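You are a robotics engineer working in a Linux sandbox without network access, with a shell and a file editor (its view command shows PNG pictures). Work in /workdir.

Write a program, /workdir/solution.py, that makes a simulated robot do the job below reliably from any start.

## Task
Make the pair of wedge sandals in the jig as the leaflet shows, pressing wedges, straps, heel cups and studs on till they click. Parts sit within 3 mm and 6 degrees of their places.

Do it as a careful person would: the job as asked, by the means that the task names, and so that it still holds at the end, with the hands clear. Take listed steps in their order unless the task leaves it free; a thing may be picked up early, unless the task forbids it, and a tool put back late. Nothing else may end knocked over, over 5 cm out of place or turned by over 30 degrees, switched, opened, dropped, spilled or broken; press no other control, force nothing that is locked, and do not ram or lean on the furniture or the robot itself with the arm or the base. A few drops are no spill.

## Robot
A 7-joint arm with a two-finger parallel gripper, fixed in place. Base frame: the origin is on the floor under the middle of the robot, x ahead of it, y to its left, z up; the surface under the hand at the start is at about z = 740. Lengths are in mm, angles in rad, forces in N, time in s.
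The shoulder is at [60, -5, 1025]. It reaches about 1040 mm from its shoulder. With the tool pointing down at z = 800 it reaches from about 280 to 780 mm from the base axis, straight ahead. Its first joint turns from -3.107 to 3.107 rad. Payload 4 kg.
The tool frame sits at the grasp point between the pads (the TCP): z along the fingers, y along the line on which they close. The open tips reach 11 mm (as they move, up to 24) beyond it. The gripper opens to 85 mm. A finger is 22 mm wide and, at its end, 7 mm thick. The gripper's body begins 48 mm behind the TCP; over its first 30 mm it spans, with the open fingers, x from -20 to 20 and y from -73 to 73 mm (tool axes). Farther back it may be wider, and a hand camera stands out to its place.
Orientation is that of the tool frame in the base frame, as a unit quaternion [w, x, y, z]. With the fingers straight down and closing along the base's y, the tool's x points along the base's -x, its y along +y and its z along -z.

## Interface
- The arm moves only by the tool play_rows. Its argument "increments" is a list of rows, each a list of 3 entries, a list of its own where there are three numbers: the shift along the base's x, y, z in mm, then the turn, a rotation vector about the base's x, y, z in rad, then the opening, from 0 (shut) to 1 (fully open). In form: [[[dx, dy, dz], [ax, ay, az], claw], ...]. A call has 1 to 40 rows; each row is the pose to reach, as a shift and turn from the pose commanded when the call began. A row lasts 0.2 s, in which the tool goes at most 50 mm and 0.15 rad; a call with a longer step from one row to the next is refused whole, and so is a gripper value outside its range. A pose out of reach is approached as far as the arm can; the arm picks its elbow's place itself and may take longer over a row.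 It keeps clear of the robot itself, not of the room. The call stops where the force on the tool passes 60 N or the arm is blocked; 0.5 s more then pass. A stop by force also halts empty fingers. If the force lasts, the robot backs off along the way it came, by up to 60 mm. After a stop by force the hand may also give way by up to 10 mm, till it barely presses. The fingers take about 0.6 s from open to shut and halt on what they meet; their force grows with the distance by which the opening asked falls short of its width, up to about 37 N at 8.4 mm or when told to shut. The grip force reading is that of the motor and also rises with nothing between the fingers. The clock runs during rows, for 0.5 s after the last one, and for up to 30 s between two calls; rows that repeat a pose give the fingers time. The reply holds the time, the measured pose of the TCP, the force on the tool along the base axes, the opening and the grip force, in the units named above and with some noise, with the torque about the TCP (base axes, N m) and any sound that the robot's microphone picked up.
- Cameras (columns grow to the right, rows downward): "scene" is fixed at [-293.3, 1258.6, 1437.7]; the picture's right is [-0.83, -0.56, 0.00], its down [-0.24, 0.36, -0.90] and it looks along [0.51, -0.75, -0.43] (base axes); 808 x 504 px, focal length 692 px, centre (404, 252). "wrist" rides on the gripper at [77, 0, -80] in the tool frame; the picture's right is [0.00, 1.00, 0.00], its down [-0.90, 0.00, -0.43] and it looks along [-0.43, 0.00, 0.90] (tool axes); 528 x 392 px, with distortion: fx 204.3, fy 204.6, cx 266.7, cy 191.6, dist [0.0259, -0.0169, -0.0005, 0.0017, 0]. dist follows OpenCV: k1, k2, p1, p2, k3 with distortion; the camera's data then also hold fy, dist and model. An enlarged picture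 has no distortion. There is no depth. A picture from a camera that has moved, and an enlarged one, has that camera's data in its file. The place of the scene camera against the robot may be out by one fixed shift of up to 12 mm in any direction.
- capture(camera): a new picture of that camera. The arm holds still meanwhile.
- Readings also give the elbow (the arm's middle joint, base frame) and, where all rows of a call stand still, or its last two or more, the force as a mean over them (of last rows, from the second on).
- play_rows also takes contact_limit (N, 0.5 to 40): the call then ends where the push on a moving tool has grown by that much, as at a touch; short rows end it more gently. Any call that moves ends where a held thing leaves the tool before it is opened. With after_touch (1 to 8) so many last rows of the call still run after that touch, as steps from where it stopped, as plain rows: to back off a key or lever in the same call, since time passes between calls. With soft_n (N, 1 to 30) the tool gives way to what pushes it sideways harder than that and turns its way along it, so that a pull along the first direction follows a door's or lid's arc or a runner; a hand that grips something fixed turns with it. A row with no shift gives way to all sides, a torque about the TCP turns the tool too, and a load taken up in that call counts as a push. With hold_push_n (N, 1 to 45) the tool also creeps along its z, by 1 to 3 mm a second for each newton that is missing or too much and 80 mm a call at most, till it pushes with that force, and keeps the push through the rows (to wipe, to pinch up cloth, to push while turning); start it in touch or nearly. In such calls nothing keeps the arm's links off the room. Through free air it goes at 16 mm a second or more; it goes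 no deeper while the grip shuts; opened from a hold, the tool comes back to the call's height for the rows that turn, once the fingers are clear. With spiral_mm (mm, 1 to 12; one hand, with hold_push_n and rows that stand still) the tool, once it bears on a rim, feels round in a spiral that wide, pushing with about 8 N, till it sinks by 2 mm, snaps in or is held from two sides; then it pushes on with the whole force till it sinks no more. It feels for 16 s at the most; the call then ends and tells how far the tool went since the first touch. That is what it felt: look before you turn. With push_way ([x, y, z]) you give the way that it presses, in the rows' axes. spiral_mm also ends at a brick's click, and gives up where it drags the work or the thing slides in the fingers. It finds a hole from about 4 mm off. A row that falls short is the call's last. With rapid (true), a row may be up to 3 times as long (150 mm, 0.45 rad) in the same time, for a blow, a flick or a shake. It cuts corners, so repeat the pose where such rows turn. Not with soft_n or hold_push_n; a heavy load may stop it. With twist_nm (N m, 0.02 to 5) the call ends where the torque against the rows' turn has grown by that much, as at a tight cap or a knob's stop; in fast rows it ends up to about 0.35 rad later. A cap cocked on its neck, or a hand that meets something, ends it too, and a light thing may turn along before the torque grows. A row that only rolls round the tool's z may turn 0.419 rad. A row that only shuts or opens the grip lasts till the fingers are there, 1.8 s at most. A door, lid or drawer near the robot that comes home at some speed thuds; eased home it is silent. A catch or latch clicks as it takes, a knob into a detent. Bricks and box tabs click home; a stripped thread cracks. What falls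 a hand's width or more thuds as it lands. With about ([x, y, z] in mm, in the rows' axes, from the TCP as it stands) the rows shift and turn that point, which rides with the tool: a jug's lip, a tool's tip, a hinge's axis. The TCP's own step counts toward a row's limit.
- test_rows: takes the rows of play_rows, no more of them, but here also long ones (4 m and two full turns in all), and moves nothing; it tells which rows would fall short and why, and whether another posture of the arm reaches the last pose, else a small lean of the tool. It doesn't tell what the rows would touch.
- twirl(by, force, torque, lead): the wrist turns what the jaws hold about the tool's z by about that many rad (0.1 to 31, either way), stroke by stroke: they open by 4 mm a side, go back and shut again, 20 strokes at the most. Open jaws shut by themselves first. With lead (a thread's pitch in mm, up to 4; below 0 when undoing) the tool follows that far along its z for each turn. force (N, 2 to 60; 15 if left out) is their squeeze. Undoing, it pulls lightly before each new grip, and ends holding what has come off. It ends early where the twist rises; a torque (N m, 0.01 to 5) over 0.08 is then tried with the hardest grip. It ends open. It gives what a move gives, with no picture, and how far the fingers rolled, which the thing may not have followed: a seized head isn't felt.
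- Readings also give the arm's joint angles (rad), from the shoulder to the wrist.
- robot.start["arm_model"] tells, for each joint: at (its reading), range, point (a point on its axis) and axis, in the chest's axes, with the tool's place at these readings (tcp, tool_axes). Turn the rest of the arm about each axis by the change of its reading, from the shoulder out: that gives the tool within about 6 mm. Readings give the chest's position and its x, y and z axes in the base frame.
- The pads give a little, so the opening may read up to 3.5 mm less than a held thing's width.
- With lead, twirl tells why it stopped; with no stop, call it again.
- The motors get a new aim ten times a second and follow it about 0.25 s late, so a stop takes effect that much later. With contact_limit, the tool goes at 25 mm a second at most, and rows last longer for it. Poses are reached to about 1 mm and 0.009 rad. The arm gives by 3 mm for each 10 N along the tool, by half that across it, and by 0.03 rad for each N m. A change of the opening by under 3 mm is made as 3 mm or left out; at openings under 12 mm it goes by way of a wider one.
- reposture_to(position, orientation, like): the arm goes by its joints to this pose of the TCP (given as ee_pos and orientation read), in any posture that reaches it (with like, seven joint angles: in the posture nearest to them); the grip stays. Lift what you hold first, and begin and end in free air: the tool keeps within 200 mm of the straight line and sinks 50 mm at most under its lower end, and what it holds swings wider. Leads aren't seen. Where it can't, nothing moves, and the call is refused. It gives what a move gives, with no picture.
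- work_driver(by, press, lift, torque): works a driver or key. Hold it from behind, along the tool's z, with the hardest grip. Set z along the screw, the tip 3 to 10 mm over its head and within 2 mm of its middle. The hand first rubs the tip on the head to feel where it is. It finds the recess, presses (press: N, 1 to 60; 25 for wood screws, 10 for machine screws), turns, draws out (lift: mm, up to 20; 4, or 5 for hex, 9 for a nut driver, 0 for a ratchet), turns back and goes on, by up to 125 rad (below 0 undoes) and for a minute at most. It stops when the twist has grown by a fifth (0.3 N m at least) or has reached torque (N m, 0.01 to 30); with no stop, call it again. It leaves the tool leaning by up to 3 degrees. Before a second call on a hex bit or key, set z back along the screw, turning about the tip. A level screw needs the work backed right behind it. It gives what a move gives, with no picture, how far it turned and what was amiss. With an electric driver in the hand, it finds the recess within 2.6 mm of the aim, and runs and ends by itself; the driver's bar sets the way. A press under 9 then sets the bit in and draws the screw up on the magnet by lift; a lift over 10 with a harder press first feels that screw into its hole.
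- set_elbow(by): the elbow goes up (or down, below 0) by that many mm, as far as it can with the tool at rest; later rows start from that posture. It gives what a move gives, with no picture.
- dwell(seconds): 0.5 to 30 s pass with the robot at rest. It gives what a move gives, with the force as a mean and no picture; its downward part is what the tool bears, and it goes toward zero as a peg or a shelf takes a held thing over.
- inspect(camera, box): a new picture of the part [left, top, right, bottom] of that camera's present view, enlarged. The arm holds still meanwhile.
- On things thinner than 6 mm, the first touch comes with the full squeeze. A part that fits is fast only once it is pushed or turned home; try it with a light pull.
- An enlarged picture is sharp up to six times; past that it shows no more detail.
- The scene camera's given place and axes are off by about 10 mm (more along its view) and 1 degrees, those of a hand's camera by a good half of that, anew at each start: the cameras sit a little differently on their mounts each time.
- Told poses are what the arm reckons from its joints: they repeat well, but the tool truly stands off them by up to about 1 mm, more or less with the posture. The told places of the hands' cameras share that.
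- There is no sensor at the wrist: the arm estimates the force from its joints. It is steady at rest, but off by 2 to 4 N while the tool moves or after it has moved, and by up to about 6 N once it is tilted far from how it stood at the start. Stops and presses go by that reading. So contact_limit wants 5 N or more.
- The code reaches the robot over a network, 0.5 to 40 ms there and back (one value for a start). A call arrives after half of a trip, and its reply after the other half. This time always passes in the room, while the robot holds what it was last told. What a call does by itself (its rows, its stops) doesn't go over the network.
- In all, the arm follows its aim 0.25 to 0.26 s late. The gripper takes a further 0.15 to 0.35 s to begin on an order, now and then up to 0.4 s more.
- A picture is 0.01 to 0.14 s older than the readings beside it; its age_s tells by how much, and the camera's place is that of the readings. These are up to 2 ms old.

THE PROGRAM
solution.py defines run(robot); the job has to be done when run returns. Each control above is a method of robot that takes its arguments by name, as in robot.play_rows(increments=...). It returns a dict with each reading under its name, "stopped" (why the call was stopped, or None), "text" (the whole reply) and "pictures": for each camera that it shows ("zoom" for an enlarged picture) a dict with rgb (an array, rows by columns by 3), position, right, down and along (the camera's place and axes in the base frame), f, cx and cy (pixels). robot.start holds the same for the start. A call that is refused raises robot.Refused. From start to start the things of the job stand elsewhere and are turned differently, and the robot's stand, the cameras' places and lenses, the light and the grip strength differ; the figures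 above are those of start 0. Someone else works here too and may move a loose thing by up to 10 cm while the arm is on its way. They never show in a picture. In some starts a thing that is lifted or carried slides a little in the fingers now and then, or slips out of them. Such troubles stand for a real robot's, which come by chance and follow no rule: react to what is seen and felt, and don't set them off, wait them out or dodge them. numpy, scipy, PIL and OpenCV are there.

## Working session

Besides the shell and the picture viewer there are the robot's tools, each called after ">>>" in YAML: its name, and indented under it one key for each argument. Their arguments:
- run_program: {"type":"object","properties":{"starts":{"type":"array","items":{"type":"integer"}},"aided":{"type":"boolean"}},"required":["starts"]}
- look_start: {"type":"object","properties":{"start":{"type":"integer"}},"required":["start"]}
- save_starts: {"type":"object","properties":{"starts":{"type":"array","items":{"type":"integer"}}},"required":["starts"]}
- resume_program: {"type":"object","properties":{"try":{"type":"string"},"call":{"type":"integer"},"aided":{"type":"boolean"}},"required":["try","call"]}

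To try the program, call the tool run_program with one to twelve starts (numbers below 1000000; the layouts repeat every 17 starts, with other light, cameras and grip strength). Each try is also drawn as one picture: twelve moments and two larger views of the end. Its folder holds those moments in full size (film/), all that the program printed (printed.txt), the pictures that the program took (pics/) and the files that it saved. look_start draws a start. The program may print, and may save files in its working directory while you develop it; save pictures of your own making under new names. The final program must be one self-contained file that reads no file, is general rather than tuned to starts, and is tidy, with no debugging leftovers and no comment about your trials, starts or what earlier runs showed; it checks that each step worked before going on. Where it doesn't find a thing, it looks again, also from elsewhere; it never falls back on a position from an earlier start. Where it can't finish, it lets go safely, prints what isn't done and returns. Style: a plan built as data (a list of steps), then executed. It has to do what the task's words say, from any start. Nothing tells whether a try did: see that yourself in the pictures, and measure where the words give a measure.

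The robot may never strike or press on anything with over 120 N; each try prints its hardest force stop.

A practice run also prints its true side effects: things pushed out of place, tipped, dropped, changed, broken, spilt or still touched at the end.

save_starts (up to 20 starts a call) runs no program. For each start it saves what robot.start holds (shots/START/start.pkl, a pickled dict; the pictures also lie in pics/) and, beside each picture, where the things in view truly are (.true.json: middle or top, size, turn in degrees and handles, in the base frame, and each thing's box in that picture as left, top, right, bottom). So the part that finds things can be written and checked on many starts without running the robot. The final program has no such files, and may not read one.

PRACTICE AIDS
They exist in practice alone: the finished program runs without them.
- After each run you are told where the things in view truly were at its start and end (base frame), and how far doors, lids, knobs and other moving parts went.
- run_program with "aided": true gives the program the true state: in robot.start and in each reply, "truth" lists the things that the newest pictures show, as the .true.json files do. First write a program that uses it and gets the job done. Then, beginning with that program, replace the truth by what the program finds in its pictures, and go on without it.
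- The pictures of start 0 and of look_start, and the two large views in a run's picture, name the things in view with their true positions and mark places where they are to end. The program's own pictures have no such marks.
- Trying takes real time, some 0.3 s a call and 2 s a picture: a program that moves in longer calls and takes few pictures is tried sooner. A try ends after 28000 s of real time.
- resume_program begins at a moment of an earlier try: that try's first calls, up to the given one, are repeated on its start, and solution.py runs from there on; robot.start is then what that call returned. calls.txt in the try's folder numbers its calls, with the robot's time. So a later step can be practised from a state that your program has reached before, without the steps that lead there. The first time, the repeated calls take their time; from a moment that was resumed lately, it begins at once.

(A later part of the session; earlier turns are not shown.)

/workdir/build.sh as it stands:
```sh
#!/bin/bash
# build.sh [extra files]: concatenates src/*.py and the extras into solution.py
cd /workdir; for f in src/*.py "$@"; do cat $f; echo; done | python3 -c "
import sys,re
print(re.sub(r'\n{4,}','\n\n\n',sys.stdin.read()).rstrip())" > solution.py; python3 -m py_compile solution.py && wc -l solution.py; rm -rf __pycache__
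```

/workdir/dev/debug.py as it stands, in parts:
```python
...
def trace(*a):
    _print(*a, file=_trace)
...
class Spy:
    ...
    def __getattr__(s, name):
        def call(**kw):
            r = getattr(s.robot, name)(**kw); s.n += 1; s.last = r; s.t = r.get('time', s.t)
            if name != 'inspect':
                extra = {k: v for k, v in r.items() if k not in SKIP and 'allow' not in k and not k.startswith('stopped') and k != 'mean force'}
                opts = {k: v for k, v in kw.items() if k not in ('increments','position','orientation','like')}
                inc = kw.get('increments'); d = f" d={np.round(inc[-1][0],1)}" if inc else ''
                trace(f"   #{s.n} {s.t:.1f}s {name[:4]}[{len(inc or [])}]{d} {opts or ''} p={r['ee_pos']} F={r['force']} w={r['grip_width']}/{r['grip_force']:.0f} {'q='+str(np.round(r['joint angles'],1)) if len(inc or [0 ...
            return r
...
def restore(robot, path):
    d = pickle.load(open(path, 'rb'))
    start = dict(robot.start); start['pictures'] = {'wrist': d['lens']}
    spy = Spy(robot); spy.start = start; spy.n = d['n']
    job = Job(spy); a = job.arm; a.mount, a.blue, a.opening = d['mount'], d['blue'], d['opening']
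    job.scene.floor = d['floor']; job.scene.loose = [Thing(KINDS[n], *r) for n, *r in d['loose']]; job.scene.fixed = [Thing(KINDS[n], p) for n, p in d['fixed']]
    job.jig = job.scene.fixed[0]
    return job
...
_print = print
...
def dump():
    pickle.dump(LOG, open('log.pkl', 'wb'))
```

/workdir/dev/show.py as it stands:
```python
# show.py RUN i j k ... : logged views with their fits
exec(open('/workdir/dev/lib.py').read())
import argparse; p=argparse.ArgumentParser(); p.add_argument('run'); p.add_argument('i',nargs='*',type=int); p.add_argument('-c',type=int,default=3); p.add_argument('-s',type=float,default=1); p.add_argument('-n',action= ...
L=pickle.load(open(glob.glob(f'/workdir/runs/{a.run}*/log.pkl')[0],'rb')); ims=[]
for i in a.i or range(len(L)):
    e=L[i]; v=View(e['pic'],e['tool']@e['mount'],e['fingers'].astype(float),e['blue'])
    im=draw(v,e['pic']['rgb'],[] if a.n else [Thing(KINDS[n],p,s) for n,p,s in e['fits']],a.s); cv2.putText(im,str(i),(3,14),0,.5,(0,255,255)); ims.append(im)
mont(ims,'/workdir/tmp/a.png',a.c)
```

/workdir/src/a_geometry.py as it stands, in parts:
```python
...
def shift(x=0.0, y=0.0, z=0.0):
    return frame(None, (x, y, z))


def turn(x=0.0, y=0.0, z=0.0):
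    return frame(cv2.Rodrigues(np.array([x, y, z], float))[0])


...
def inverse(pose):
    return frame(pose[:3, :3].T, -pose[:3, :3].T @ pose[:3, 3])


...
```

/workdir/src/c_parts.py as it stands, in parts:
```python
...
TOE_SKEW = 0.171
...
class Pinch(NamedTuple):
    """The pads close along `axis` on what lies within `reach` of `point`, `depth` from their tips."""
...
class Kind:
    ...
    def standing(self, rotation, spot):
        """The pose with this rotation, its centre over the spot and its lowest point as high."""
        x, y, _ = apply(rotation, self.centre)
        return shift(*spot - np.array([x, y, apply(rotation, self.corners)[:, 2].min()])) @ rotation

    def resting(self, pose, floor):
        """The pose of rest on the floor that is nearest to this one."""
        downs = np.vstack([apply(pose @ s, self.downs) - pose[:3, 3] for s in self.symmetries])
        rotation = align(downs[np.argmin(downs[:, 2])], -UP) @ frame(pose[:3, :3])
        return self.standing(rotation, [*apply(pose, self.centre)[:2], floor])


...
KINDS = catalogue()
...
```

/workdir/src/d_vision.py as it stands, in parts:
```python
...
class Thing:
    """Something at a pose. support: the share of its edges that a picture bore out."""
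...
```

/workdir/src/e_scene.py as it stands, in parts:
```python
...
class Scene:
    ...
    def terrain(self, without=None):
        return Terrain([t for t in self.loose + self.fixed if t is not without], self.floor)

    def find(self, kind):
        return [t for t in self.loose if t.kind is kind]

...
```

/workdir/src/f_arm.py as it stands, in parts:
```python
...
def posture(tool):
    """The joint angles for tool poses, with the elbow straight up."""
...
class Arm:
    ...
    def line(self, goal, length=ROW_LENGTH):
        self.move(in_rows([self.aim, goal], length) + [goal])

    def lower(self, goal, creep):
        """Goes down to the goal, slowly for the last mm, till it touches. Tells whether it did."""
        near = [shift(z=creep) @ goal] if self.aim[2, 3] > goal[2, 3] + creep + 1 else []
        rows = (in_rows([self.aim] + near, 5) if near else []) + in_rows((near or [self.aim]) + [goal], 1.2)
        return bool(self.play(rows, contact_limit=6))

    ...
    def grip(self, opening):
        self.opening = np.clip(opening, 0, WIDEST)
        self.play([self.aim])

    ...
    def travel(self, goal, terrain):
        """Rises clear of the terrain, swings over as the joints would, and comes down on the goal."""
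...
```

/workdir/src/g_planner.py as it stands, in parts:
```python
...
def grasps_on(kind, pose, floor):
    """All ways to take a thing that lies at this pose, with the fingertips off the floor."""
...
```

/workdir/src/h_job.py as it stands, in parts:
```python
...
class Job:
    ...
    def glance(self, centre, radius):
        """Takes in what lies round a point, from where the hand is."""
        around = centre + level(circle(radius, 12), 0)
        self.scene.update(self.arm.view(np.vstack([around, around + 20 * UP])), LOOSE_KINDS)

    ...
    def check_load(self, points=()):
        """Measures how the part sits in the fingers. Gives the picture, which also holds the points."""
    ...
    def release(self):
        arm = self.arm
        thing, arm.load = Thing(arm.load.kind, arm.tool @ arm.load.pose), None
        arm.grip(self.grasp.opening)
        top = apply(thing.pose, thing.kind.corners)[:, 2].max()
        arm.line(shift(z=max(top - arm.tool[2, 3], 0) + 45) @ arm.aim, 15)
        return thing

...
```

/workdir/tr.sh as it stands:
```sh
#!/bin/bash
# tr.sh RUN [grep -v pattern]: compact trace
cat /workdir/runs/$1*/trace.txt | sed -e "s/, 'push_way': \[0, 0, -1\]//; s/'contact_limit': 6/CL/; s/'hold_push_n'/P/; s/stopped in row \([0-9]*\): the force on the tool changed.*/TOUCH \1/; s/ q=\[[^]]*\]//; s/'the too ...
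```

>>> run_program:
  starts: [2,3,4,5]

```text
start 2: the program ran to its end; ended at 546 s after 330 calls; force stops 1, the hardest at 64 N; side effects: none; picture: runs/031_start2/film.png
truly, at the start (base frame, mm): left outsole middle [395.0, 181.0, 752.0], turned -89.0 degrees; left midsole middle [401.0, 296.0, 744.0], turned -91.0 degrees; large flower middle [652.0, -48.0, 743.0], turned -171.0 degrees; small flower middle [669.0, 168.0, 743.0], turned -1.0 degrees; right outsole middle [401.0, -193.0, 752.0], turned -91.0 degrees; right midsole middle [395.0, -299.0, 744.0], turned -90.0 degrees; large flower middle [590.0, -113.0, 743.0], turned -90.0 degrees; small flower middle [680.0, 62.0, 743.0], turned -60.0 degrees; left cork wedge middle [351.0, 493.0, 758.0], turned -11.0 degrees; left toe strap middle [650.0, 520.0, 751.0], turned -146.0 degrees; narrow strap middle [601.0, 281.0, 754.0], turned 84.0 degrees; instep strap middle [685.0, 412.0, 750.0], turned -77.0 degrees; heel cup middle [599.0, 69.0, 761.0], turned 55.0 degrees; flower stud middle [657.0, 328.0, 746.0], turned -149.0 degrees; right cork wedge middle [439.0, -504.0, 758.0], turned 161.0 degrees; right toe strap middle [655.0, -303.0, 751.0], turned -16.0 degrees
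truly, at the end (base frame, mm): left outsole middle [306.0, 471.0, 752.0], turned -89.0 degrees; left midsole middle [306.0, 471.0, 752.0], turned -89.0 degrees; large flower middle [652.0, -48.0, 743.0], turned -171.0 degrees; small flower middle [669.0, 168.0, 743.0], turned -1.0 degrees; right outsole middle [409.0, -58.0, 762.0], turned -89.0 degrees; right midsole middle [409.0, -58.0, 762.0], turned -89.0 degrees; large flower middle [590.0, -113.0, 743.0], turned -90.0 degrees; small flower middle [680.0, 62.0, 743.0], turned -60.0 degrees; left cork wedge middle [306.0, 471.0, 775.0], turned -89.0 degrees; left toe strap middle [369.0, 471.0, 798.0], turned 91.0 degrees; narrow strap middle [601.0, 281.0, 754.0], turned 84.0 degrees; instep strap middle [685.0, 412.0, 750.0], turned -77.0 degrees; heel cup middle [599.0, 69.0, 761.0], turned 55.0 degrees; flower stud middle [657.0, 328.0, 746.0], turned -149.0 degrees; right cork wedge middle [409.0, -58.0, 785.0], turned -89.0 degrees; right toe strap middle [655.0, -303.0, 751.0], turned -16.0 degrees
left toe strap: stopped in row 4: the held thing left the tool; the commanded pose is now the measured one
left toe strap: stopped in row 4: the held thing left the tool; the commanded pose is now the measured one
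left toe strap: stopped in row 4: the held thing left the tool; the commanded pose is now the measured one
left toe strap: stopped in row 15: the held thing left the tool; the commanded pose is now the measured one
Stopped: no left toe strap is to be found
Not done: left toe strap, right toe strap, left narrow strap, right narrow strap, left instep strap, right instep strap, left heel cup, right heel cup, left large flower, right large flower, left small flower, right small flower, left stud, right stud

start 3: the program ran to its end; ended at 1000 s after 586 calls; force stops 0; side effects: none; picture: runs/031_start3/film.png
truly, at the start (base frame, mm): left outsole middle [422.0, 352.0, 752.0], turned -90.0 degrees; left midsole middle [465.0, 456.0, 744.0], turned -92.0 degrees; large flower middle [703.0, 478.0, 743.0], turned 22.0 degrees; small flower middle [615.0, 127.0, 743.0], turned -33.0 degrees; right outsole middle [413.0, -35.0, 752.0], turned -78.0 degrees; right midsole middle [450.0, -159.0, 744.0], turned -90.0 degrees; large flower middle [709.0, 72.0, 743.0], turned -78.0 degrees; small flower middle [739.0, 238.0, 743.0], turned 151.0 degrees; left cork wedge middle [458.0, 636.0, 758.0], turned 40.0 degrees; left toe strap middle [771.0, 599.0, 751.0], turned 153.0 degrees; narrow strap middle [641.0, 284.0, 752.0], turned -179.0 degrees; instep strap middle [726.0, 157.0, 750.0], turned -62.0 degrees; heel cup middle [635.0, 206.0, 761.0], turned -77.0 degrees; flower stud middle [750.0, 303.0, 746.0], turned 107.0 degrees; right cork wedge middle [411.0, -350.0, 758.0], turned -154.0 degrees; right toe strap middle [697.0, -122.0, 751.0], turned -150.0 degrees
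truly, at the end (base frame, mm): left outsole middle [459.0, 208.0, 762.0], turned -90.0 degrees; left midsole middle [459.0, 208.0, 762.0], turned -90.0 degrees; large flower middle [522.0, 92.0, 824.0], turned 13.0 degrees; small flower middle [522.0, 207.0, 831.0], turned -29.0 degrees; right outsole middle [459.0, 91.0, 762.0], turned -90.0 degrees; right midsole middle [459.0, 91.0, 762.0], turned -90.0 degrees; large flower middle [522.0, 207.0, 824.0], turned -64.0 degrees; small flower middle [522.0, 92.0, 831.0], turned 151.0 degrees; left cork wedge middle [459.0, 208.0, 785.0], turned -90.0 degrees; left toe strap middle [522.0, 207.0, 808.0], turned 90.0 degrees; narrow strap middle [472.0, 212.0, 805.0], turned 90.0 degrees; instep strap middle [425.0, 212.0, 815.0], turned -90.0 degrees; heel cup middle [363.0, 210.0, 814.0], turned -90.0 degrees; flower stud middle [522.0, 92.0, 841.0], turned 106.0 degrees; right cork wedge middle [459.0, 92.0, 785.0], turned -90.0 degrees; right toe strap middle [522.0, 92.0, 808.0], turned -90.0 degrees
right large flower: stopped in row 4: the held thing left the tool; the commanded pose is now the measured one
Both sandals are made.

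start 4: the program ran to its end; ended at 1134 s after 675 calls; force stops 0; side effects: none; picture: runs/031_start4/film.png
truly, at the start (base frame, mm): left outsole middle [440.0, 259.0, 752.0], turned -92.0 degrees; left midsole middle [450.0, 359.0, 744.0], turned -90.0 degrees; large flower middle [813.0, 301.0, 743.0], turned -166.0 degrees; small flower middle [721.0, 215.0, 743.0], turned 93.0 degrees; right outsole middle [438.0, -141.0, 752.0], turned -90.0 degrees; right midsole middle [453.0, -252.0, 744.0], turned -93.0 degrees; large flower middle [643.0, -28.0, 743.0], turned -4.0 degrees; small flower middle [717.0, 165.0, 743.0], turned -12.0 degrees; left cork wedge middle [444.0, 529.0, 758.0], turned -45.0 degrees; left toe strap middle [654.0, 516.0, 753.0], turned 86.0 degrees; narrow strap middle [624.0, 320.0, 754.0], turned 177.0 degrees; instep strap middle [745.0, 68.0, 750.0], turned 179.0 degrees; heel cup middle [664.0, 80.0, 761.0], turned -101.0 degrees; flower stud middle [760.0, 2.0, 746.0], turned 102.0 degrees; right cork wedge middle [435.0, -362.0, 758.0], turned -93.0 degrees; right toe strap middle [740.0, -287.0, 751.0], turned 170.0 degrees
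truly, at the end (base frame, mm): left outsole middle [459.0, 108.0, 762.0], turned -91.0 degrees; left midsole middle [459.0, 108.0, 762.0], turned -91.0 degrees; large flower middle [522.0, -6.0, 824.0], turned 167.0 degrees; small flower middle [522.0, -7.0, 831.0], turned 89.0 degrees; right outsole middle [459.0, -7.0, 762.0], turned -90.0 degrees; right midsole middle [459.0, -7.0, 762.0], turned -90.0 degrees; large flower middle [522.0, 107.0, 824.0], turned 12.0 degrees; small flower middle [522.0, 106.0, 831.0], turned -30.0 degrees; left cork wedge middle [459.0, 108.0, 785.0], turned -91.0 degrees; left toe strap middle [522.0, 107.0, 808.0], turned -91.0 degrees; narrow strap middle [472.0, -12.0, 805.0], turned -90.0 degrees; instep strap middle [425.0, 113.0, 815.0], turned 89.0 degrees; heel cup middle [363.0, 111.0, 814.0], turned -90.0 degrees; flower stud middle [522.0, -6.0, 841.0], turned 101.0 degrees; right cork wedge middle [459.0, -7.0, 785.0], turned -90.0 degrees; right toe strap middle [522.0, -6.0, 808.0], turned -90.0 degrees
left outsole: the part has moved
left toe strap: stopped in row 8: the held thing left the tool; the commanded pose is now the measured one
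right narrow strap: the part slipped out
right narrow strap: stopped in row 1: the held thing left the tool; the commanded pose is now the measured one
left instep strap: stopped in row 9: the held thing left the tool; the commanded pose is now the measured one
Both sandals are made.

start 5: the program ran to its end; ended at 1154 s after 688 calls; force stops 0; side effects: sandal stud r is still touched; sandal instep l is still touched; picture: runs/031_start5/film.png
truly, at the start (base frame, mm): left outsole middle [245.0, 442.0, 752.0], turned -41.0 degrees; left midsole middle [160.0, 525.0, 744.0], turned -50.0 degrees; large flower middle [443.0, 533.0, 743.0], turned -45.0 degrees; small flower middle [438.0, 617.0, 743.0], turned -74.0 degrees; right outsole middle [532.0, 174.0, 752.0], turned -41.0 degrees; right midsole middle [607.0, 100.0, 744.0], turned -45.0 degrees; large flower middle [606.0, 388.0, 743.0], turned -59.0 degrees; small flower middle [561.0, 525.0, 743.0], turned -40.0 degrees; left cork wedge middle [95.0, 612.0, 758.0], turned -45.0 degrees; left toe strap middle [177.0, 842.0, 751.0], turned -30.0 degrees; narrow strap middle [-7.0, 660.0, 749.0], turned 95.0 degrees; instep strap middle [312.0, 792.0, 750.0], turned -27.0 degrees; heel cup middle [494.0, 483.0, 761.0], turned -45.0 degrees; flower stud middle [611.0, 540.0, 746.0], turned -31.0 degrees; right cork wedge middle [722.0, -16.0, 758.0], turned 174.0 degrees; right toe strap middle [764.0, 323.0, 751.0], turned -152.0 degrees
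truly, at the end (base frame, mm): left outsole middle [355.0, 365.0, 762.0], turned -45.0 degrees; left midsole middle [355.0, 365.0, 762.0], turned -45.0 degrees; large flower middle [479.0, 329.0, 824.0], turned -45.0 degrees; small flower middle [479.0, 329.0, 831.0], turned -105.0 degrees; right outsole middle [435.0, 284.0, 762.0], turned -45.0 degrees; right midsole middle [435.0, 283.0, 762.0], turned -45.0 degrees; large flower middle [400.0, 408.0, 824.0], turned -45.0 degrees; small flower middle [400.0, 408.0, 831.0], turned -47.0 degrees; left cork wedge middle [355.0, 365.0, 785.0], turned -45.0 degrees; left toe strap middle [400.0, 409.0, 808.0], turned -45.0 degrees; narrow strap middle [361.0, 377.0, 805.0], turned -45.0 degrees; instep strap middle [327.0, 344.0, 815.0], turned -45.0 degrees; heel cup middle [285.0, 298.0, 814.0], turned -45.0 degrees; flower stud middle [611.0, 540.0, 746.0], turned -31.0 degrees; right cork wedge middle [435.0, 284.0, 785.0], turned -45.0 degrees; right toe strap middle [479.0, 329.0, 808.0], turned -45.0 degrees
left toe strap: the grip missed
left toe strap: the grip missed
right heel cup: stopped in row 4: the held thing left the tool; the commanded pose is now the measured one
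right large flower: the part has moved
left stud: the arm fell short
left stud: the arm fell short
left stud: the arm fell short
left stud: the arm fell short
left stud: the arm fell short
left stud: the arm fell short
Stopped: the left stud would not go on
Not done: left stud, right stud
```

```bash
cd /workdir; cat > ev.sh <<'EOF'
#!/bin/bash
# ev.sh RUN FROM_STEP TO_STEP [exclude]: trace between two steps, compact
./tr.sh $1 "${4:-zzzz}" | awk "/^STEP $2 /{f=1} /^STEP $3 /{f=0} f" | sed -e 's/ d=\[[^]]*\]//; s/stopped in row \([0-9]*\): the held thing.*/LEFT \1/; s/ [0-9]*\.[0-9]s play/ /; s/ seen=[0-9.]*//; s/\([0-9]\{3\}\)\.[0-9]*/\1/g' | cut -c1-130
EOF
chmod +x ev.sh; ./ev.sh 031_start2 6 7 'w=[0-9.]*/[01] $' | head -120
```

```text
STEP 6 left toe strap call=142 t=251 cpu=39
 PICK left toe strap c=[649 520 750] yaw=-144 tilt=90.0 sup=0.72 w=5.9 lean=14 goal=[629 510 770]
 #148 [1] p=[629, 510, 770] F=[-1.0, -0.9, 0.9] w=6.4/49 
 #149 [4] p=[628, 510, 795] F=[1.4, -0.2, -0.7] w=6.4/48 
 #150 [12] p=[347, 457, 788] F=[-1.4, -0.8, 1.2] w=6.4/48 
 load sup=0.69 moved [-0.4 0.33 -0.22] [-1.4 -1.4 0.6]
 REST [387 445 750] [ 47.77 -103 -110 ] price=20.1 goal=[347 457 771]
 #152 [2] p=[347, 458, 782] F=[0.3, -1.1, 2.1] w=6.4/48 
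 #153 [8] {CL} p=[347, 457, 771] F=[-0.4, 0.0, 2.6] w=6.4/48 TOUCH 8
 PICK left toe strap c=[367 469 750] yaw=-139 tilt=90.0 sup=0.80 w=75.4 lean=53 goal=[373 457 765]
 #161 [1] p=[373, 457, 765] F=[0.0, 0.8, 0.7] w=75.6/48 
 #162 [4] p=[373, 457, 790] F=[-0.8, -0.1, -1.6] w=75.6/49 
 #163 [21] p=[333, 484, 821] F=[0.1, -0.8, 1.1] w=75.6/48 
 #164 [4] p=[367, 454, 776] F=[-0.5, -0.5, 1.7] w=75.6/48 
 load sup=0.71 moved [ 0.61 0.12 -0.44] [-0.2 3.5 -1.5]
 REST [367 469 739] [ 0. 0. 180] price=8.1 goal=[367 453 758]
 #166 [2] p=[367, 453, 770] F=[-1.1, -1.4, 2.4] w=75.6/48 
 #167 [8] {CL} p=[367, 453, 758] F=[-0.8, -0.5, 3.0] w=75.6/49 TOUCH 8
 PICK left toe strap c=[367 468 771] yaw=-179 tilt=0.0 sup=0.79 w=75.4 lean=0 goal=[367 468 765]
 #175 [1] p=[368, 469, 765] F=[0.5, -0.6, 3.0] w=75.2/48 
 #176 [4] p=[369, 472, 805] F=[-1.8, -1.2, 18.3] w=16.0/34 LEFT 4
!! left toe strap: LEFT 4
 #177 [8] p=[368, 469, 896] F=[0.4, -0.9, 0.9] w=16.0/44 
 #178 [5] p=[367, 471, 805] F=[-0.7, -0.8, 10.5] w=16.0/44 
 #179 [21] {CL} p=[367, 471, 805] F=[0.5, -0.1, 2.5] w=16.0/44 TOUCH 2
 + left toe strap c=[367 467 771] yaw=1.0 tilt=0.0 sup=0.95
 PICK left toe strap c=[368 467 771] yaw=1.0 tilt=0.0 sup=0.77 w=75.4 lean=0 goal=[368 467 765]
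 #191 [1] p=[367, 467, 766] F=[-0.2, -1.7, 3.9] w=75.2/47 
 #192 [4] p=[370, 470, 805] F=[-0.5, -1.6, 15.2] w=20.4/0 LEFT 4
!! left toe strap: LEFT 4
 #193 [8] p=[368, 468, 897] F=[0.2, 0.9, -0.7] w=16.0/49 
 #194 [5] p=[369, 470, 806] F=[2.1, -1.9, 9.4] w=16.0/48 
 #195 [20] {CL} p=[368, 469, 806] F=[1.0, -0.3, 2.4] w=16.0/49 TOUCH 2
 + left toe strap c=[367 467 771] yaw=2.3 tilt=0.0 sup=0.94
 PICK left toe strap c=[367 467 771] yaw=2.2 tilt=0.0 sup=0.78 w=75.4 lean=0 goal=[367 467 765]
 #207 [1] p=[367, 467, 766] F=[-0.2, -0.9, 4.5] w=74.8/46 
 #208 [4] p=[369, 471, 806] F=[-0.9, -1.7, 14.1] w=16.0/29 LEFT 4
!! left toe strap: LEFT 4
 #209 [8] p=[368, 469, 900] F=[-0.3, -0.1, -0.3] w=16.0/49 
 #210 [5] p=[367, 470, 806] F=[0.8, -0.6, 9.5] w=16.0/49 
 #211 [20] {CL} p=[366, 470, 806] F=[0.8, -0.6, 2.5] w=16.0/48 TOUCH 2
 + left toe strap c=[366 468 771] yaw=3.9 tilt=0.0 sup=0.93
 PICK left toe strap c=[367 468 771] yaw=3.7 tilt=0.0 sup=0.77 w=75.4 lean=0 goal=[367 468 765]
 #223 [1] p=[367, 468, 765] F=[-0.2, 0.3, 1.7] w=75.6/49 
 #224 [4] p=[367, 469, 790] F=[-0.7, 0.3, -1.3] w=75.6/48 
 #225 [15] p=[472, 58.5, 841] F=[-1.3, -0.9, 25.3] w=16.0/49 LEFT 15
!! left toe strap: LEFT 15
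 #226 [6] p=[469, 59.4, 897] F=[1.4, -1.1, -3.3] w=16.0/49 
 #227 [13] p=[372, 468, 831] F=[0.7, -18.0, 49.1] w=16.0/49 
 #228 [21] {CL} p=[369, 470, 830] F=[-1.2, -3.1, 6.2] w=16.0/49 stopped in row 3: the force on the tool passed its limit at {'stop
 #229 [1] p=[369, 471, 831] F=[0.7, -1.1, 1.4] w=84.8/0 {'stops so far': '1, the hardest at 64 N'}
 #230 [7] p=[372, 469, 914] F=[0.9, 0.2, -1.4] w=84.8/0 {'stops so far': '1, the hardest at 64 N'}
 #231 [11] p=[460, 54.2, 982] F=[0.5, 0.6, -0.1] w=70.0/0 {'stops so far': '1, the hardest at 64 N'}
 #233 [11] p=[330, 445, 983] F=[0.1, -0.9, 0.1] w=70.0/0 {'stops so far': '1, the hardest at 64 N'}
 + left wedge c=[306 470 774] yaw=-89.2 tilt=0.9 sup=0.73
 #235 [15] p=[382, 518, 1054] F=[0.4, 0.3, 1.1] w=70.0/0 {'stops so far': '1, the hardest at 64 N'}
 #237 [8] p=[369, 242, 1053] F=[0.1, 0.9, 0.7] w=70.0/0 {'stops so far': '1, the hardest at 64 N'}
 + small flower c=[680 61.9 742] yaw=0.6 tilt=0.0 sup=0.69
 - small flower c=[680 62.1 742] yaw=-0.3 tilt=0.0 sup=0.60
 #239 [7] p=[413, -17.4, 1055] F=[0.4, 0.8, 1.8] w=70.0/0 {'stops so far': '1, the hardest at 64 N'}
 #241 [7] p=[348, -268, 1054] F=[2.3, 0.5, 1.8] w=70.0/0 {'stops so far': '1, the hardest at 64 N'}
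 - narrow strap c=[ 566 -426 772] yaw=90.2 tilt=14.5 sup=0.00
 #243 [7] p=[355, -536, 1054] F=[-0.4, -0.9, -0.4] w=70.0/0 {'stops so far': '1, the hardest at 64 N'}
 #245 [7] p=[628, -490, 1028] F=[-0.2, -0.6, -0.3] w=70.0/0 {'stops so far': '1, the hardest at 64 N'}
 #247 [6] p=[668, -268, 1048] F=[-0.8, 1.0, 1.3] w=70.0/0 {'stops so far': '1, the hardest at 64 N'}
 - narrow strap c=[ 597 -353 771] yaw=90.4 tilt=10.7 sup=0.00
 - narrow strap c=[ 596 -427 767] yaw=90.0 tilt=10.7 sup=0.00
 #249 [7] p=[700, -16.5, 1053] F=[0.8, -0.5, 1.0] w=70.0/0 {'stops so far': '1, the hardest at 64 N'}
 #251 [7] p=[680, 238, 1049] F=[0.5, -0.5, 1.6] w=70.0/0 {'stops so far': '1, the hardest at 64 N'}
 #253 [6] p=[648, 465, 1028] F=[0.8, -1.1, -0.1] w=70.0/0 {'stops so far': '1, the hardest at 64 N'}
 #255 [15] p=[513, 365, 933] F=[1.6, 0.4, 0.6] w=70.0/0 {'stops so far': '1, the hardest at 64 N'}
 + stud c=[656 328 746 ] yaw=2.2 tilt=0.0 sup=0.69
 - stud c=[656 329 746 ] yaw=0.9 tilt=0.0 sup=0.66
 #257 [5] p=[340, 354, 933] F=[0.7, -0.1, 0.8] w=70.0/0 {'stops so far': '1, the hardest at 64 N'}
 #259 [5] p=[336, 183, 934] F=[1.8, -0.3, 1.4] w=70.0/0 {'stops so far': '1, the hardest at 64 N'}
 #261 [5] p=[343, 22.4, 933] F=[1.9, -1.0, 0.9] w=70.0/0 {'stops so far': '1, the hardest at 64 N'}
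 #263 [5] p=[360, -145, 934] F=[1.1, 0.2, 0.6] w=70.0/0 {'stops so far': '1, the hardest at 64 N'}
 #265 [5] p=[529, -149, 933] F=[-0.4, -0.8, 0.4] w=70.0/0 {'stops so far': '1, the hardest at 64 N'}
 #267 [5] p=[518, 23.2, 934] F=[1.5, -3.2, 2.5] w=70.0/0 {'stops so far': '1, the hardest at 64 N'}
 #269 [5] p=[512, 193, 934] F=[-0.5, -0.2, 0.9] w=70.0/0 {'stops so far': '1, the hardest at 64 N'}
 #271 [5] p=[688, 197, 934] F=[0.5, -0.3, 0.3] w=70.0/0 {'stops so far': '1, the hardest at 64 N'}
 #273 [5] p=[670, 363, 929] F=[0.3, -1.9, 0.7] w=70.0/0 {'stops so far': '1, the hardest at 64 N'}
 + stud c=[657 328 746] yaw=2.7 tilt=0.0 sup=0.66
 - stud c=[657 328 746] yaw=4.8 tilt=0.0 sup=0.66
 #275 [5] p=[645, 514, 912] F=[0.7, -1.1, 2.9] w=70.0/0 {'stops so far': '1, the hardest at 64 N'}
 #277 [4] p=[514, 541, 934] F=[1.3, -0.2, 1.1] w=70.0/0 {'stops so far': '1, the hardest at 64 N'}
 + narrow strap c=[560 425 768] yaw=90.1 tilt=7.0 sup=0.54
 #279 [5] p=[344, 532, 934] F=[0.4, 0.2, 1.5] w=70.0/0 {'stops so far': '1, the hardest at 64 N'}
 #281 [15] p=[692, 24.0, 934] F=[1.6, 0.4, 0.7] w=70.0/0 {'stops so far': '1, the hardest at 64 N'}
 #283 [5] p=[701, -151, 934] F=[0.4, 0.4, 0.5] w=70.0/0 {'stops so far': '1, the hardest at 64 N'}
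 #285 [5] p=[693, -321, 928] F=[0.0, 0.2, 2.0] w=70.0/0 {'stops so far': '1, the hardest at 64 N'}
 #287 [5] p=[542, -328, 933] F=[0.8, -1.1, 1.6] w=70.0/0 {'stops so far': '1, the hardest at 64 N'}
 #289 [5] p=[376, -324, 933] F=[1.2, 0.1, 0.8] w=70.0/0 {'stops so far': '1, the hardest at 64 N'}
 #291 [5] p=[386, -510, 934] F=[0.6, 0.0, 0.6] w=70.0/0 {'stops so far': '1, the hardest at 64 N'}
 #293 [5] p=[551, -509, 934] F=[-0.5, -0.9, 0.6] w=70.0/0 {'stops so far': '1, the hardest at 64 N'}
 #295 [4] p=[676, -477, 912] F=[1.0, -1.3, 0.7] w=70.0/0 {'stops so far': '1, the hardest at 64 N'}
 #297 [21] p=[468, -603, 966] F=[-1.0, -0.9, 0.6] w=70.0/0 {'stops so far': '1, the hardest at 64 N'}
 #298 [1] p=[469, -603, 966] F=[-1.2, -0.8, 0.1] w=70.0/0 {'stops so far': '1, the hardest at 64 N'}
 #300 [4] p=[359, -585, 985] F=[0.3, -0.1, 1.6] w=70.0/0 {'stops so far': '1, the hardest at 64 N'}
 #302 [6] p=[366, -368, 985] F=[0.3, -0.9, 1.3] w=70.0/0 {'stops so far': '1, the hardest at 64 N'}
 #304 [5] p=[547, -372, 985] F=[0.8, 0.0, 0.7] w=70.0/0 {'stops so far': '1, the hardest at 64 N'}
 #306 [4] p=[666, -410, 965] F=[-1.0, -0.5, 2.1] w=70.0/0 {'stops so far': '1, the hardest at 64 N'}
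 #308 [7] p=[722, -168, 981] F=[0.6, 0.7, 1.5] w=70.0/0 {'stops so far': '1, the hardest at 64 N'}
 #310 [5] p=[561, -151, 985] F=[1.8, -0.4, 1.6] w=70.0/0 {'stops so far': '1, the hardest at 64 N'}
 + large flower c=[ 590 -112 743 ] yaw=12.8 tilt=0.0 sup=0.67
 - large flower c=[ 590 -112 743 ] yaw=64.3 tilt=0.0 sup=0.67
 #312 [5] p=[382, -150, 985] F=[0.1, -0.4, 1.1] w=70.0/0 {'stops so far': '1, the hardest at 64 N'}
 #314 [6] p=[407, 77.0, 985] F=[0.4, -2.5, 1.8] w=70.0/0 {'stops so far': '1, the hardest at 64 N'}
 #316 [5] p=[578, 75.9, 985] F=[-0.2, 0.4, 1.0] w=70.0/0 {'stops so far': '1, the hardest at 64 N'}
 + narrow strap c=[528 -71. 768] yaw=90.2 tilt=3.4 sup=0.65
 + small flower c=[669 168 742] yaw=-0.9 tilt=0.0 sup=0.69
 + small flower c=[680 62.2 742] yaw=59.9 tilt=0.0 sup=0.67
 + large flower c=[ 591 -115 740] yaw=12.6 tilt=0.7 sup=0.68
 - small flower c=[680 62.2 742] yaw=-0.1 tilt=0.0 sup=0.66
 - large flower c=[ 591 -113 743 ] yaw=12.8 tilt=0.0 sup=0.66
 - small flower c=[669 168 742] yaw=59.0 tilt=0.0 sup=0.68
 #318 [5] p=[741, 53.0, 980] F=[-1.1, 0.5, 1.4] w=70.0/0 {'stops so far': '1, the hardest at 64 N'}
 + small flower c=[680 61.8 742] yaw=0.2 tilt=5.0 sup=0.73
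 - small flower c=[680 61.8 742] yaw=60.1 tilt=0.0 sup=0.69
 #320 [5] p=[753, 233, 966] F=[-0.5, -0.5, 2.4] w=70.0/0 {'stops so far': '1, the hardest at 64 N'}
```

```bash
cd /workdir && sed -i "s/k not in SKIP and/k not in SKIP and 'stops so far' not in k and/" dev/debug.py; for s in 3 4 5; do echo == $s; ./ev.sh 031_start$s 0 99 'w=[0-9.]*/[01] $' | grep -v "levelfit\|base\|AIMED" | grep -B5 -A4 "^!!" | grep -v "^--" | awk '/left stud: the arm/{n++} n<2' | cut -c1-105; done
```

```text
== 3
STEP 15 right large flower call=463 t=836 cpu=146
 PICK large flower c=[703 478 743] yaw=22.2 tilt=0.0 sup=0.80 w=43.2 lean=26 goal=[702 479 765]
 #468 [10] {CL} p=[702, 479, 762] F=[1.5, -0.6, 2.5] w=54.4/0 TOUCH 8
 #470 [1] p=[702, 479, 764] F=[1.0, -2.4, 0.5] w=45.9/37 
 #471 [4] p=[702, 479, 789] F=[0.6, -0.5, -0.5] w=34.8/0 LEFT 4
!! right large flower: LEFT 4
 #472 [10] p=[702, 480, 909] F=[-0.5, 0.1, 0.6] w=0.0/31 
 + large flower c=[703 480 743] yaw=37.2 tilt=0.0 sup=0.66
 PICK large flower c=[703 481 743] yaw=37.3 tilt=0.0 sup=0.78 w=43.2 lean=26 goal=[702 479 765]
 #481 [1] p=[703, 480, 764] F=[-1.4, -1.7, 3.8] w=42.9/37 
 #576 [9] {CL} p=[524, 95.9, 862] F=[-0.7, 0.4, 0.6] w=14.8/38 TOUCH 9
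 #577 [5] {P: 20.0} p=[523, 96.0, 860] F=[-8.8, -1.6, 19.8] w=14.8/38 {'heard': 'snap'}
 #578 [5] {P: 3.0} p=[523, 95.9, 860] F=[-3.9, -0.7, 2.4] w=14.8/37 
 SEEN [-0.55 0.63 0.8 ] [ 1.33 -0.61 -0.07] mis=1.1 sup=0.95
REVIEW []
!! Both sandals are made.
== 4
STEP 0 left outsole call=31 t=76 cpu=29
 PICK left outsole c=[439 259 752] yaw=-92.2 tilt=0.0 sup=0.94 w=54.1 lean=0 goal=[420 264 762]
!! left outsole: the part has moved
 + left outsole c=[428 230 752] yaw=-91.0 tilt=0.0 sup=0.95
 - left outsole c=[439 259 752] yaw=-92.2 tilt=0.0 sup=0.00
 PICK left outsole c=[428 230 752] yaw=-90.9 tilt=0.0 sup=0.95 w=57.6 lean=0 goal=[376 233 761]
 #48 [1] p=[377, 234, 763] F=[-3.6, 0.7, 4.8] w=33.6/18 
STEP 6 left toe strap call=146 t=240 cpu=44
 PICK left toe strap c=[653 516 752] yaw=85.7 tilt=94.9 sup=0.79 w=7.8 lean=13 goal=[653 494 773]
 #152 [1] p=[653, 494, 774] F=[-0.6, 0.3, -1.7] w=7.2/41 
 #153 [4] p=[653, 495, 798] F=[-1.0, 1.1, -0.1] w=7.2/42 
 #154 [21] p=[747, 265, 834] F=[-0.2, 1.1, -2.0] w=0.0/30 LEFT 8
!! left toe strap: LEFT 8
 #155 [7] p=[747, 265, 910] F=[-0.4, -0.6, -0.5] w=0.0/30 
 + left toe strap c=[676 369 749] yaw=93.5 tilt=92.4 sup=0.76
 + stud c=[661 153 747 ] yaw=2.5 tilt=0.0 sup=0.75
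 - narrow strap c=[623 318 749] yaw=175 tilt=90.0 sup=0.00
 #315 [2] p=[434, -424, 776] F=[0.2, -0.1, -0.1] w=59.6/41 
 #316 [8] {CL} p=[435, -425, 763] F=[-1.6, 0.2, 0.1] w=59.6/42 TOUCH 8
 PICK narrow strap c=[ 438 -420 749] yaw=149 tilt=90.0 sup=0.91 w=59.7 lean=52 goal=[ 439 -417 761]
 #324 [12] {CL} p=[440, -418, 758] F=[0.9, -0.3, 1.2] w=69.6/0 TOUCH 12
 #326 [1] p=[440, -418, 760] F=[-0.2, 1.0, -0.2] w=60.0/41 
!! right narrow strap: the part slipped out
 #328 [10] p=[439, -418, 790] F=[0.8, 0.2, -0.5] w=6.8/0 LEFT 1
!! right narrow strap: LEFT 1
 #329 [9] p=[439, -417, 910] F=[0.3, -1.1, 0.4] w=0.0/31 
 + narrow strap c=[ 433 -423 749] yaw=149 tilt=90.0 sup=0.86
 PICK narrow strap c=[ 434 -424 749] yaw=149 tilt=90.0 sup=0.90 w=59.7 lean=52 goal=[ 435 -421 761]
 #336 [12] {CL} p=[435, -422, 758] F=[1.6, 0.7, 1.5] w=70.4/0 TOUCH 12
 #382 [8] {CL} p=[405, 427, 771] F=[-0.3, 0.9, -2.1] w=53.2/42 TOUCH 8
 PICK instep strap c=[398 439 780] yaw=-150 tilt=0.1 sup=0.90 w=53.2 lean=0 goal=[398 439 794]
 #390 [1] p=[398, 439, 794] F=[-1.0, 0.6, 0.0] w=53.2/42 
 #391 [4] p=[398, 439, 819] F=[0.2, 0.8, -1.7] w=53.2/42 
 #392 [21] p=[445, 302, 877] F=[0.1, 1.4, -0.3] w=0.0/25 LEFT 9
!! left instep strap: LEFT 9
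 #393 [4] p=[445, 301, 910] F=[-1.8, 0.0, -0.8] w=0.0/32 
 + instep strap c=[588 316 755 ] yaw=-123 tilt=94.8 sup=0.76
 PICK instep strap c=[588 315 757] yaw=-124 tilt=102 sup=0.87 w=53.2 lean=52 goal=[579 321 767]
 #401 [1] p=[579, 321, 767] F=[0.0, -1.1, 1.4] w=53.2/42 
 #664 [9] {CL} p=[521, -6.5, 862] F=[0.5, -0.8, -0.4] w=14.8/42 TOUCH 9
 #665 [5] {P: 20.0} p=[521, -6.8, 861] F=[-5.2, -0.8, 19.8] w=14.8/42 {'heard': 'snap'}
 #666 [5] {P: 3.0} p=[521, -6.8, 861] F=[-0.3, -0.9, 2.3] w=14.8/42 
 SEEN [-0.17 -0.47 1.58] [ 1.94 0.16 -0.12] mis=1.8 sup=0.92
REVIEW []
!! Both sandals are made.
== 5
 #134 [5] {P: 3.0} p=[423, 265, 791] F=[-0.2, -1.4, 2.8] w=54.7/43 {'heard': 'snap'}
 SEEN [-0.63 0.23 -0.65] [-0.13 0.18 0.01] mis=0.9 sup=0.78
STEP 6 left toe strap call=137 t=218 cpu=39
 PICK left toe strap c=[174 841 750] yaw=-29.8 tilt=90.0 sup=0.70 w=75.4 lean=39 goal=[183 852 766]
 #144 [1] p=[183, 851, 766] F=[-1.8, 1.7, 0.2] w=25.3/2 LEFT 1
!! left toe strap: the grip missed
 + left toe strap c=[156 858 751] yaw=2.0 tilt=94.9 sup=0.69
 - left toe strap c=[174 841 750] yaw=-29.8 tilt=90.0 sup=0.00
 + left toe strap c=[158 856 750] yaw=5.2 tilt=90.0 sup=0.71
 - left toe strap c=[158 856 750] yaw=4.9 tilt=90.0 sup=0.65
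 PICK left toe strap c=[158 856 750] yaw=5.2 tilt=90.0 sup=0.71 w=75.4 lean=39 goal=[159 870 766]
 #155 [1] p=[163, 869, 770] F=[-2.8, -1.9, 4.7] w=8.3/40 LEFT 1
!! left toe strap: the grip missed
 + left toe strap c=[137 856 750] yaw=31.0 tilt=90.0 sup=0.75
 - left toe strap c=[158 856 750] yaw=5.2 tilt=90.0 sup=0.00
 PICK left toe strap c=[137 856 750] yaw=32.0 tilt=90.0 sup=0.77 w=75.4 lean=53 goal=[133 868 766]
 #165 [1] p=[133, 868, 766] F=[-1.4, -1.4, -0.6] w=75.5/42 
 SEEN [ 0.19 -0.42 0.06] [-1.38 -0.07 -0. ] mis=0.7 sup=0.78
STEP 13 right heel cup call=507 t=896 cpu=172
 PICK heel cup c=[696 420 760] yaw=-67.7 tilt=0.0 sup=0.82 w=55.6 lean=26 goal=[702 423 776]
 #513 [1] p=[702, 423, 776] F=[-2.9, -1.5, 0.8] w=51.5/11 
 #514 [4] p=[701, 422, 800] F=[-1.9, -0.6, -0.1] w=53.1/3 LEFT 4
!! right heel cup: LEFT 4
 + heel cup c=[717 439 760] yaw=-52.8 tilt=0.0 sup=0.83
 PICK heel cup c=[717 439 760] yaw=-52.8 tilt=0.1 sup=0.84 w=55.6 lean=26 goal=[721 441 787]
 #523 [1] p=[721, 442, 787] F=[-0.8, -2.6, 2.3] w=52.0/10 
 #524 [4] p=[721, 442, 811] F=[-1.8, -0.9, -0.1] w=52.0/10 
 #571 [1] {CL} p=[399, 410, 841] F=[-1.1, -0.4, 6.8] w=44.8/42 
 #572 [5] {P: 3.0} p=[399, 410, 841] F=[-0.4, 0.7, 3.4] w=44.8/43 
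 SEEN [-0.12 0.43 0.38] [-0.04 -0.02 -0.04] mis=0.6 sup=0.79
STEP 15 right large flower call=575 t=998 cpu=182
 PICK large flower c=[442 534 743] yaw=6.6 tilt=0.0 sup=0.80 w=44.0 lean=0 goal=[441 533 762]
!! right large flower: the part has moved
 + small flower c=[559 526 743 ] yaw=20.3 tilt=0.0 sup=0.67
 + large flower c=[506 512 743] yaw=5.4 tilt=0.0 sup=0.59
 - large flower c=[442 534 743] yaw=6.6 tilt=0.0 sup=0.00
 - small flower c=[559 526 743 ] yaw=20.4 tilt=0.0 sup=0.67
 #666 [2] p=[378, 396, 857] F=[-17.9, -4.8, 21.9] w=14.7/42 
 load sup=0.76 moved [-0.08 -0. 0.07] [-1.5 -0.9 0.3]
 #668 [5] p=[380, 394, 859] F=[-19.5, -2.8, 23.5] w=14.7/43 
 #669 [10] {CL} p=[381, 396, 859] F=[-5.4, -0.6, 3.4] w=14.7/43 TOUCH 3
 #670 [5] {P: 10.0} p=[382, 394, 859] F=[-3.2, -2.3, 1.5] w=14.7/43 {'out of reach, approached as far as 
!! left stud: the arm fell short
 #671 [5] p=[382, 394, 859] F=[-4.6, -4.1, -0.4] w=14.7/43 {'out of reach, approached as far as the arm c
 #672 1141s set_[0] {'by': 200} p=[382, 394, 859] F=[-3.6, -4.3, -0.7] w=14.7/43 {'out of reach, approach
 #673 [3] p=[382, 394, 859] F=[-4.2, -4.4, -2.0] w=14.7/43 {'out of reach, approached as far as the arm c
```

```bash
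cd /workdir && awk '/^STEP 18/{f=1} f' runs/031_start5/trace.txt | head -28 | cut -c1-330; python3 dev/show.py 031_start5 -5 -4 -3 -2 -1 -c 3 -s 1
```

```text
STEP 18 left stud call=636 t=1081 cpu=189
   #637 1084.7s play[9] d=[ 22.3 247.4 -84.9]  p=[504.5, 581.0, 811.2] F=[-1.1, -1.3, 0.6] w=25.3/0 q=[ 0.9  1.1 -0.   0.8  0.1  1.  -0.4]  
   #638 view 182 f=706
  PICK stud             c=[506.8 581.9 746.3] yaw=4.7 tilt=0.0 sup=0.55 seen=1.00 w=14.9 lean=13 goal=[504.72 580.46 766.84]
   #639 1086.5s play[3] d=[  0.6  -0.4 -20. ]  p=[505.0, 580.0, 791.0] F=[0.0, -3.5, 1.3] w=25.3/0   
   #640 view 183 f=1218
   #641 1089.4s play[11] d=[ -0.1   0.1 -29.7] {'contact_limit': 6} p=[504.6, 580.7, 764.4] F=[-0.3, -3.4, 5.8] w=25.3/0   
   #642 1090.3s play[2] d=[ 0.1 -0.2  2.4]  p=[504.5, 580.6, 764.5] F=[1.0, -1.9, 3.0] w=25.3/0   
   #643 1091.6s play[1] d=[0. 0. 0.]  p=[504.5, 580.6, 764.9] F=[0.4, -1.2, 1.9] w=14.7/43   
   #644 1092.9s play[4] d=[ 0.  0. 25.]  p=[504.7, 579.9, 788.8] F=[0.0, -2.1, 0.8] w=14.7/42   
   #645 1095.6s play[10] d=[-107.3 -171.9   92.5]  p=[396.9, 408.4, 882.1] F=[-1.8, -0.4, 1.3] w=14.7/43 q=[ 0.8  0.6 -0.1  1.7  0.1  0.7 -0.2]  
   #646 view 184 f=1226
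      load sup=0.68 moved [-0.73 -0.43  1.36] [ 3.4 -1.5  0.2]
   #647 1097.7s play[3] d=[ -0.9   0.6 -10.6]  p=[396.6, 409.3, 871.2] F=[-0.5, -0.5, 0.9] w=14.7/43   
   #648 view 185 f=1220
      load sup=0.71 moved [-0.65 -0.06  1.47] [-2.   5.1  0.2]
      levelfit left toe strap sup=0.79 seen=0.19 off=0.8
      base [ 0.01 -0.16  0.75] [0.03 0.01 0.28]
   #649 1098.8s play[2] d=[2.4 1.1 2.5]  p=[399.1, 410.3, 873.3] F=[-1.6, -1.5, 0.2] w=14.7/43   
   #650 view 186 f=1220
      load sup=0.69 moved [-5.78 -1.65  0.5 ] [ 12.1 -58.5   6.5]
      levelfit left toe strap sup=0.81 seen=0.19 off=0.3
      base [-0.1   0.03  0.33] [0.03 0.01 0.22]
   #651 1104.0s play[9] d=[-18.2 -13.1  -8.7]  p=[380.4, 396.7, 864.5] F=[-3.4, -1.3, 1.3] w=14.7/42 q=[ 1.2  0.9  0.   2.5 -0.5 -1.5  0.1]  
   #652 view 187 f=1220
      load sup=0.68 moved [-1.16  0.79 -0.82] [ -3.  -17.9  -7.1]
      levelfit left toe strap sup=0.00 seen=0.01 off=0.0
      base [0. 0. 0.] [0. 0. 0.]
```

View /workdir/tmp/a.png

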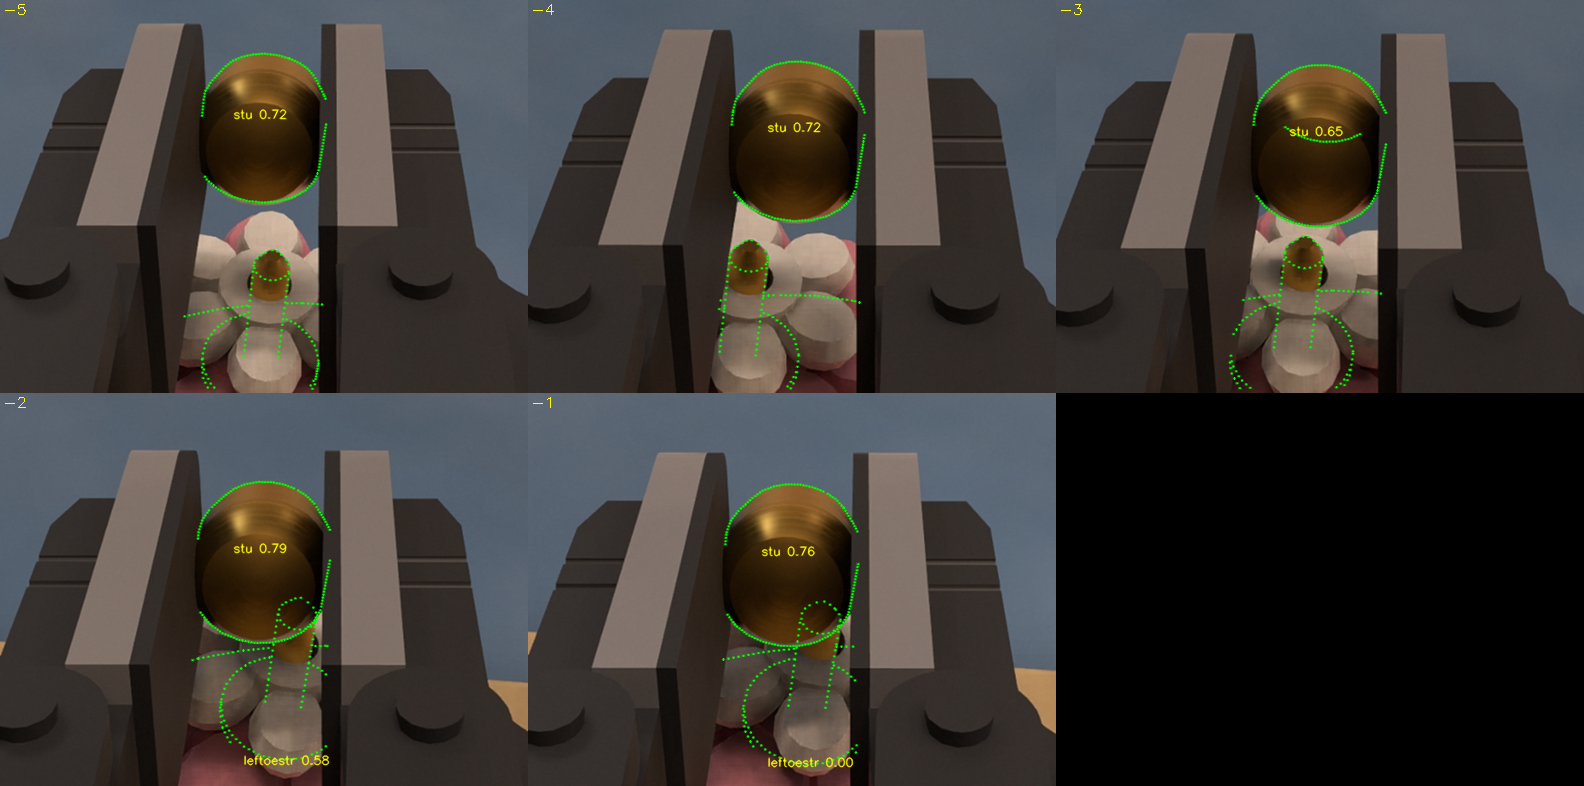

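```bash
cd /workdir && grep -n "#17[0-4] " runs/031_start2/trace.txt | cut -c1-100; cat > dev/run_x.py <<'EOF'
def run(robot):
    try:
        job = restore(robot, '/workdir/runs/031_start2/state_6.pkl'); arm, scene = job.arm, job.scene
        kind = KINDS['left toe strap']
        thing = scene.find(kind)[0]; thing.pose = kind.standing(turn(z=np.pi), [367, 468, scene.floor])
        legs = lambda z: Pinch((0, 0, z), (1, 0, 0), 50, 4)
        crown = Pinch((0, 0, 41.7), (-TOE_SKEW, 1, 0), 30, 7)
        for pinch, force in [(legs(15.3), 0), (legs(15.3), 1), (legs(12), 0), (legs(12), 1), (crown, 0)]:
            kind.pinches = [pinch]
            for _ in range(2):
                thing = scene.find(kind)[0]
                g = min((g for g in grasps_on(kind, thing.pose, scene.floor) if g.pose[2, 2] < -0.99), key=lambda g: abs(posture(thing.pose @ g.pose)[6]))
                arm.opening = g.opening
                arm.travel(shift(z=60) @ thing.pose @ g.pose, scene.terrain()); job.glance(thing.centre, 70)
            thing = scene.find(kind)[0]
            goal = thing.pose @ g.pose
            arm.lower(goal, 1); arm.grip(g.width - 5 if force else 0)
            trace('TEST', pinch.point, force, g.width, arm.width, arm.squeeze)
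            job.grasp = g; scene.loose.remove(thing); arm.load = Thing(kind, inverse(arm.tool) @ thing.pose)
            try:
                job.check_load(); arm.line(shift(z=6) @ arm.aim, 10); job.check_load()
                here = arm.aim
                for k in range(2):
                    arm.line(shift(0, -40, 0) @ here); arm.line(here); job.check_load()
                arm.line(shift(z=1) @ goal, 5)
            except Trouble as t:
                trace('!!', t)
            t = job.release(); t.pose = kind.resting(t.pose, scene.floor); scene.loose.append(t)
    except Exception:
        trace(traceback.format_exc()); _print(traceback.format_exc()[-150:])
    finally:
        dump()
EOF
./build.sh dev/debug.py dev/run_x.py
```

```text
256:   #170 308.7s play[9] d=[  0.2  15.9 -17.8]  p=[367.9, 469.7, 832.1] F=[-1.0, -0.3, 0.8] w=85.3
257:   #171 view 53 f=340
259:   #172 310.0s play[2] d=[ 0.2 -1.   9.8]  p=[368.1, 468.2, 840.9] F=[0.7, 1.0, -0.7] w=85.3/0  
260:   #173 view 54 f=1081
261:   #174 314.1s play[17] d=[ -0.    0.1 -76.1] {'contact_limit': 6} p=[368.1, 468.9, 765.1] F=[0.
1843 solution.py
```

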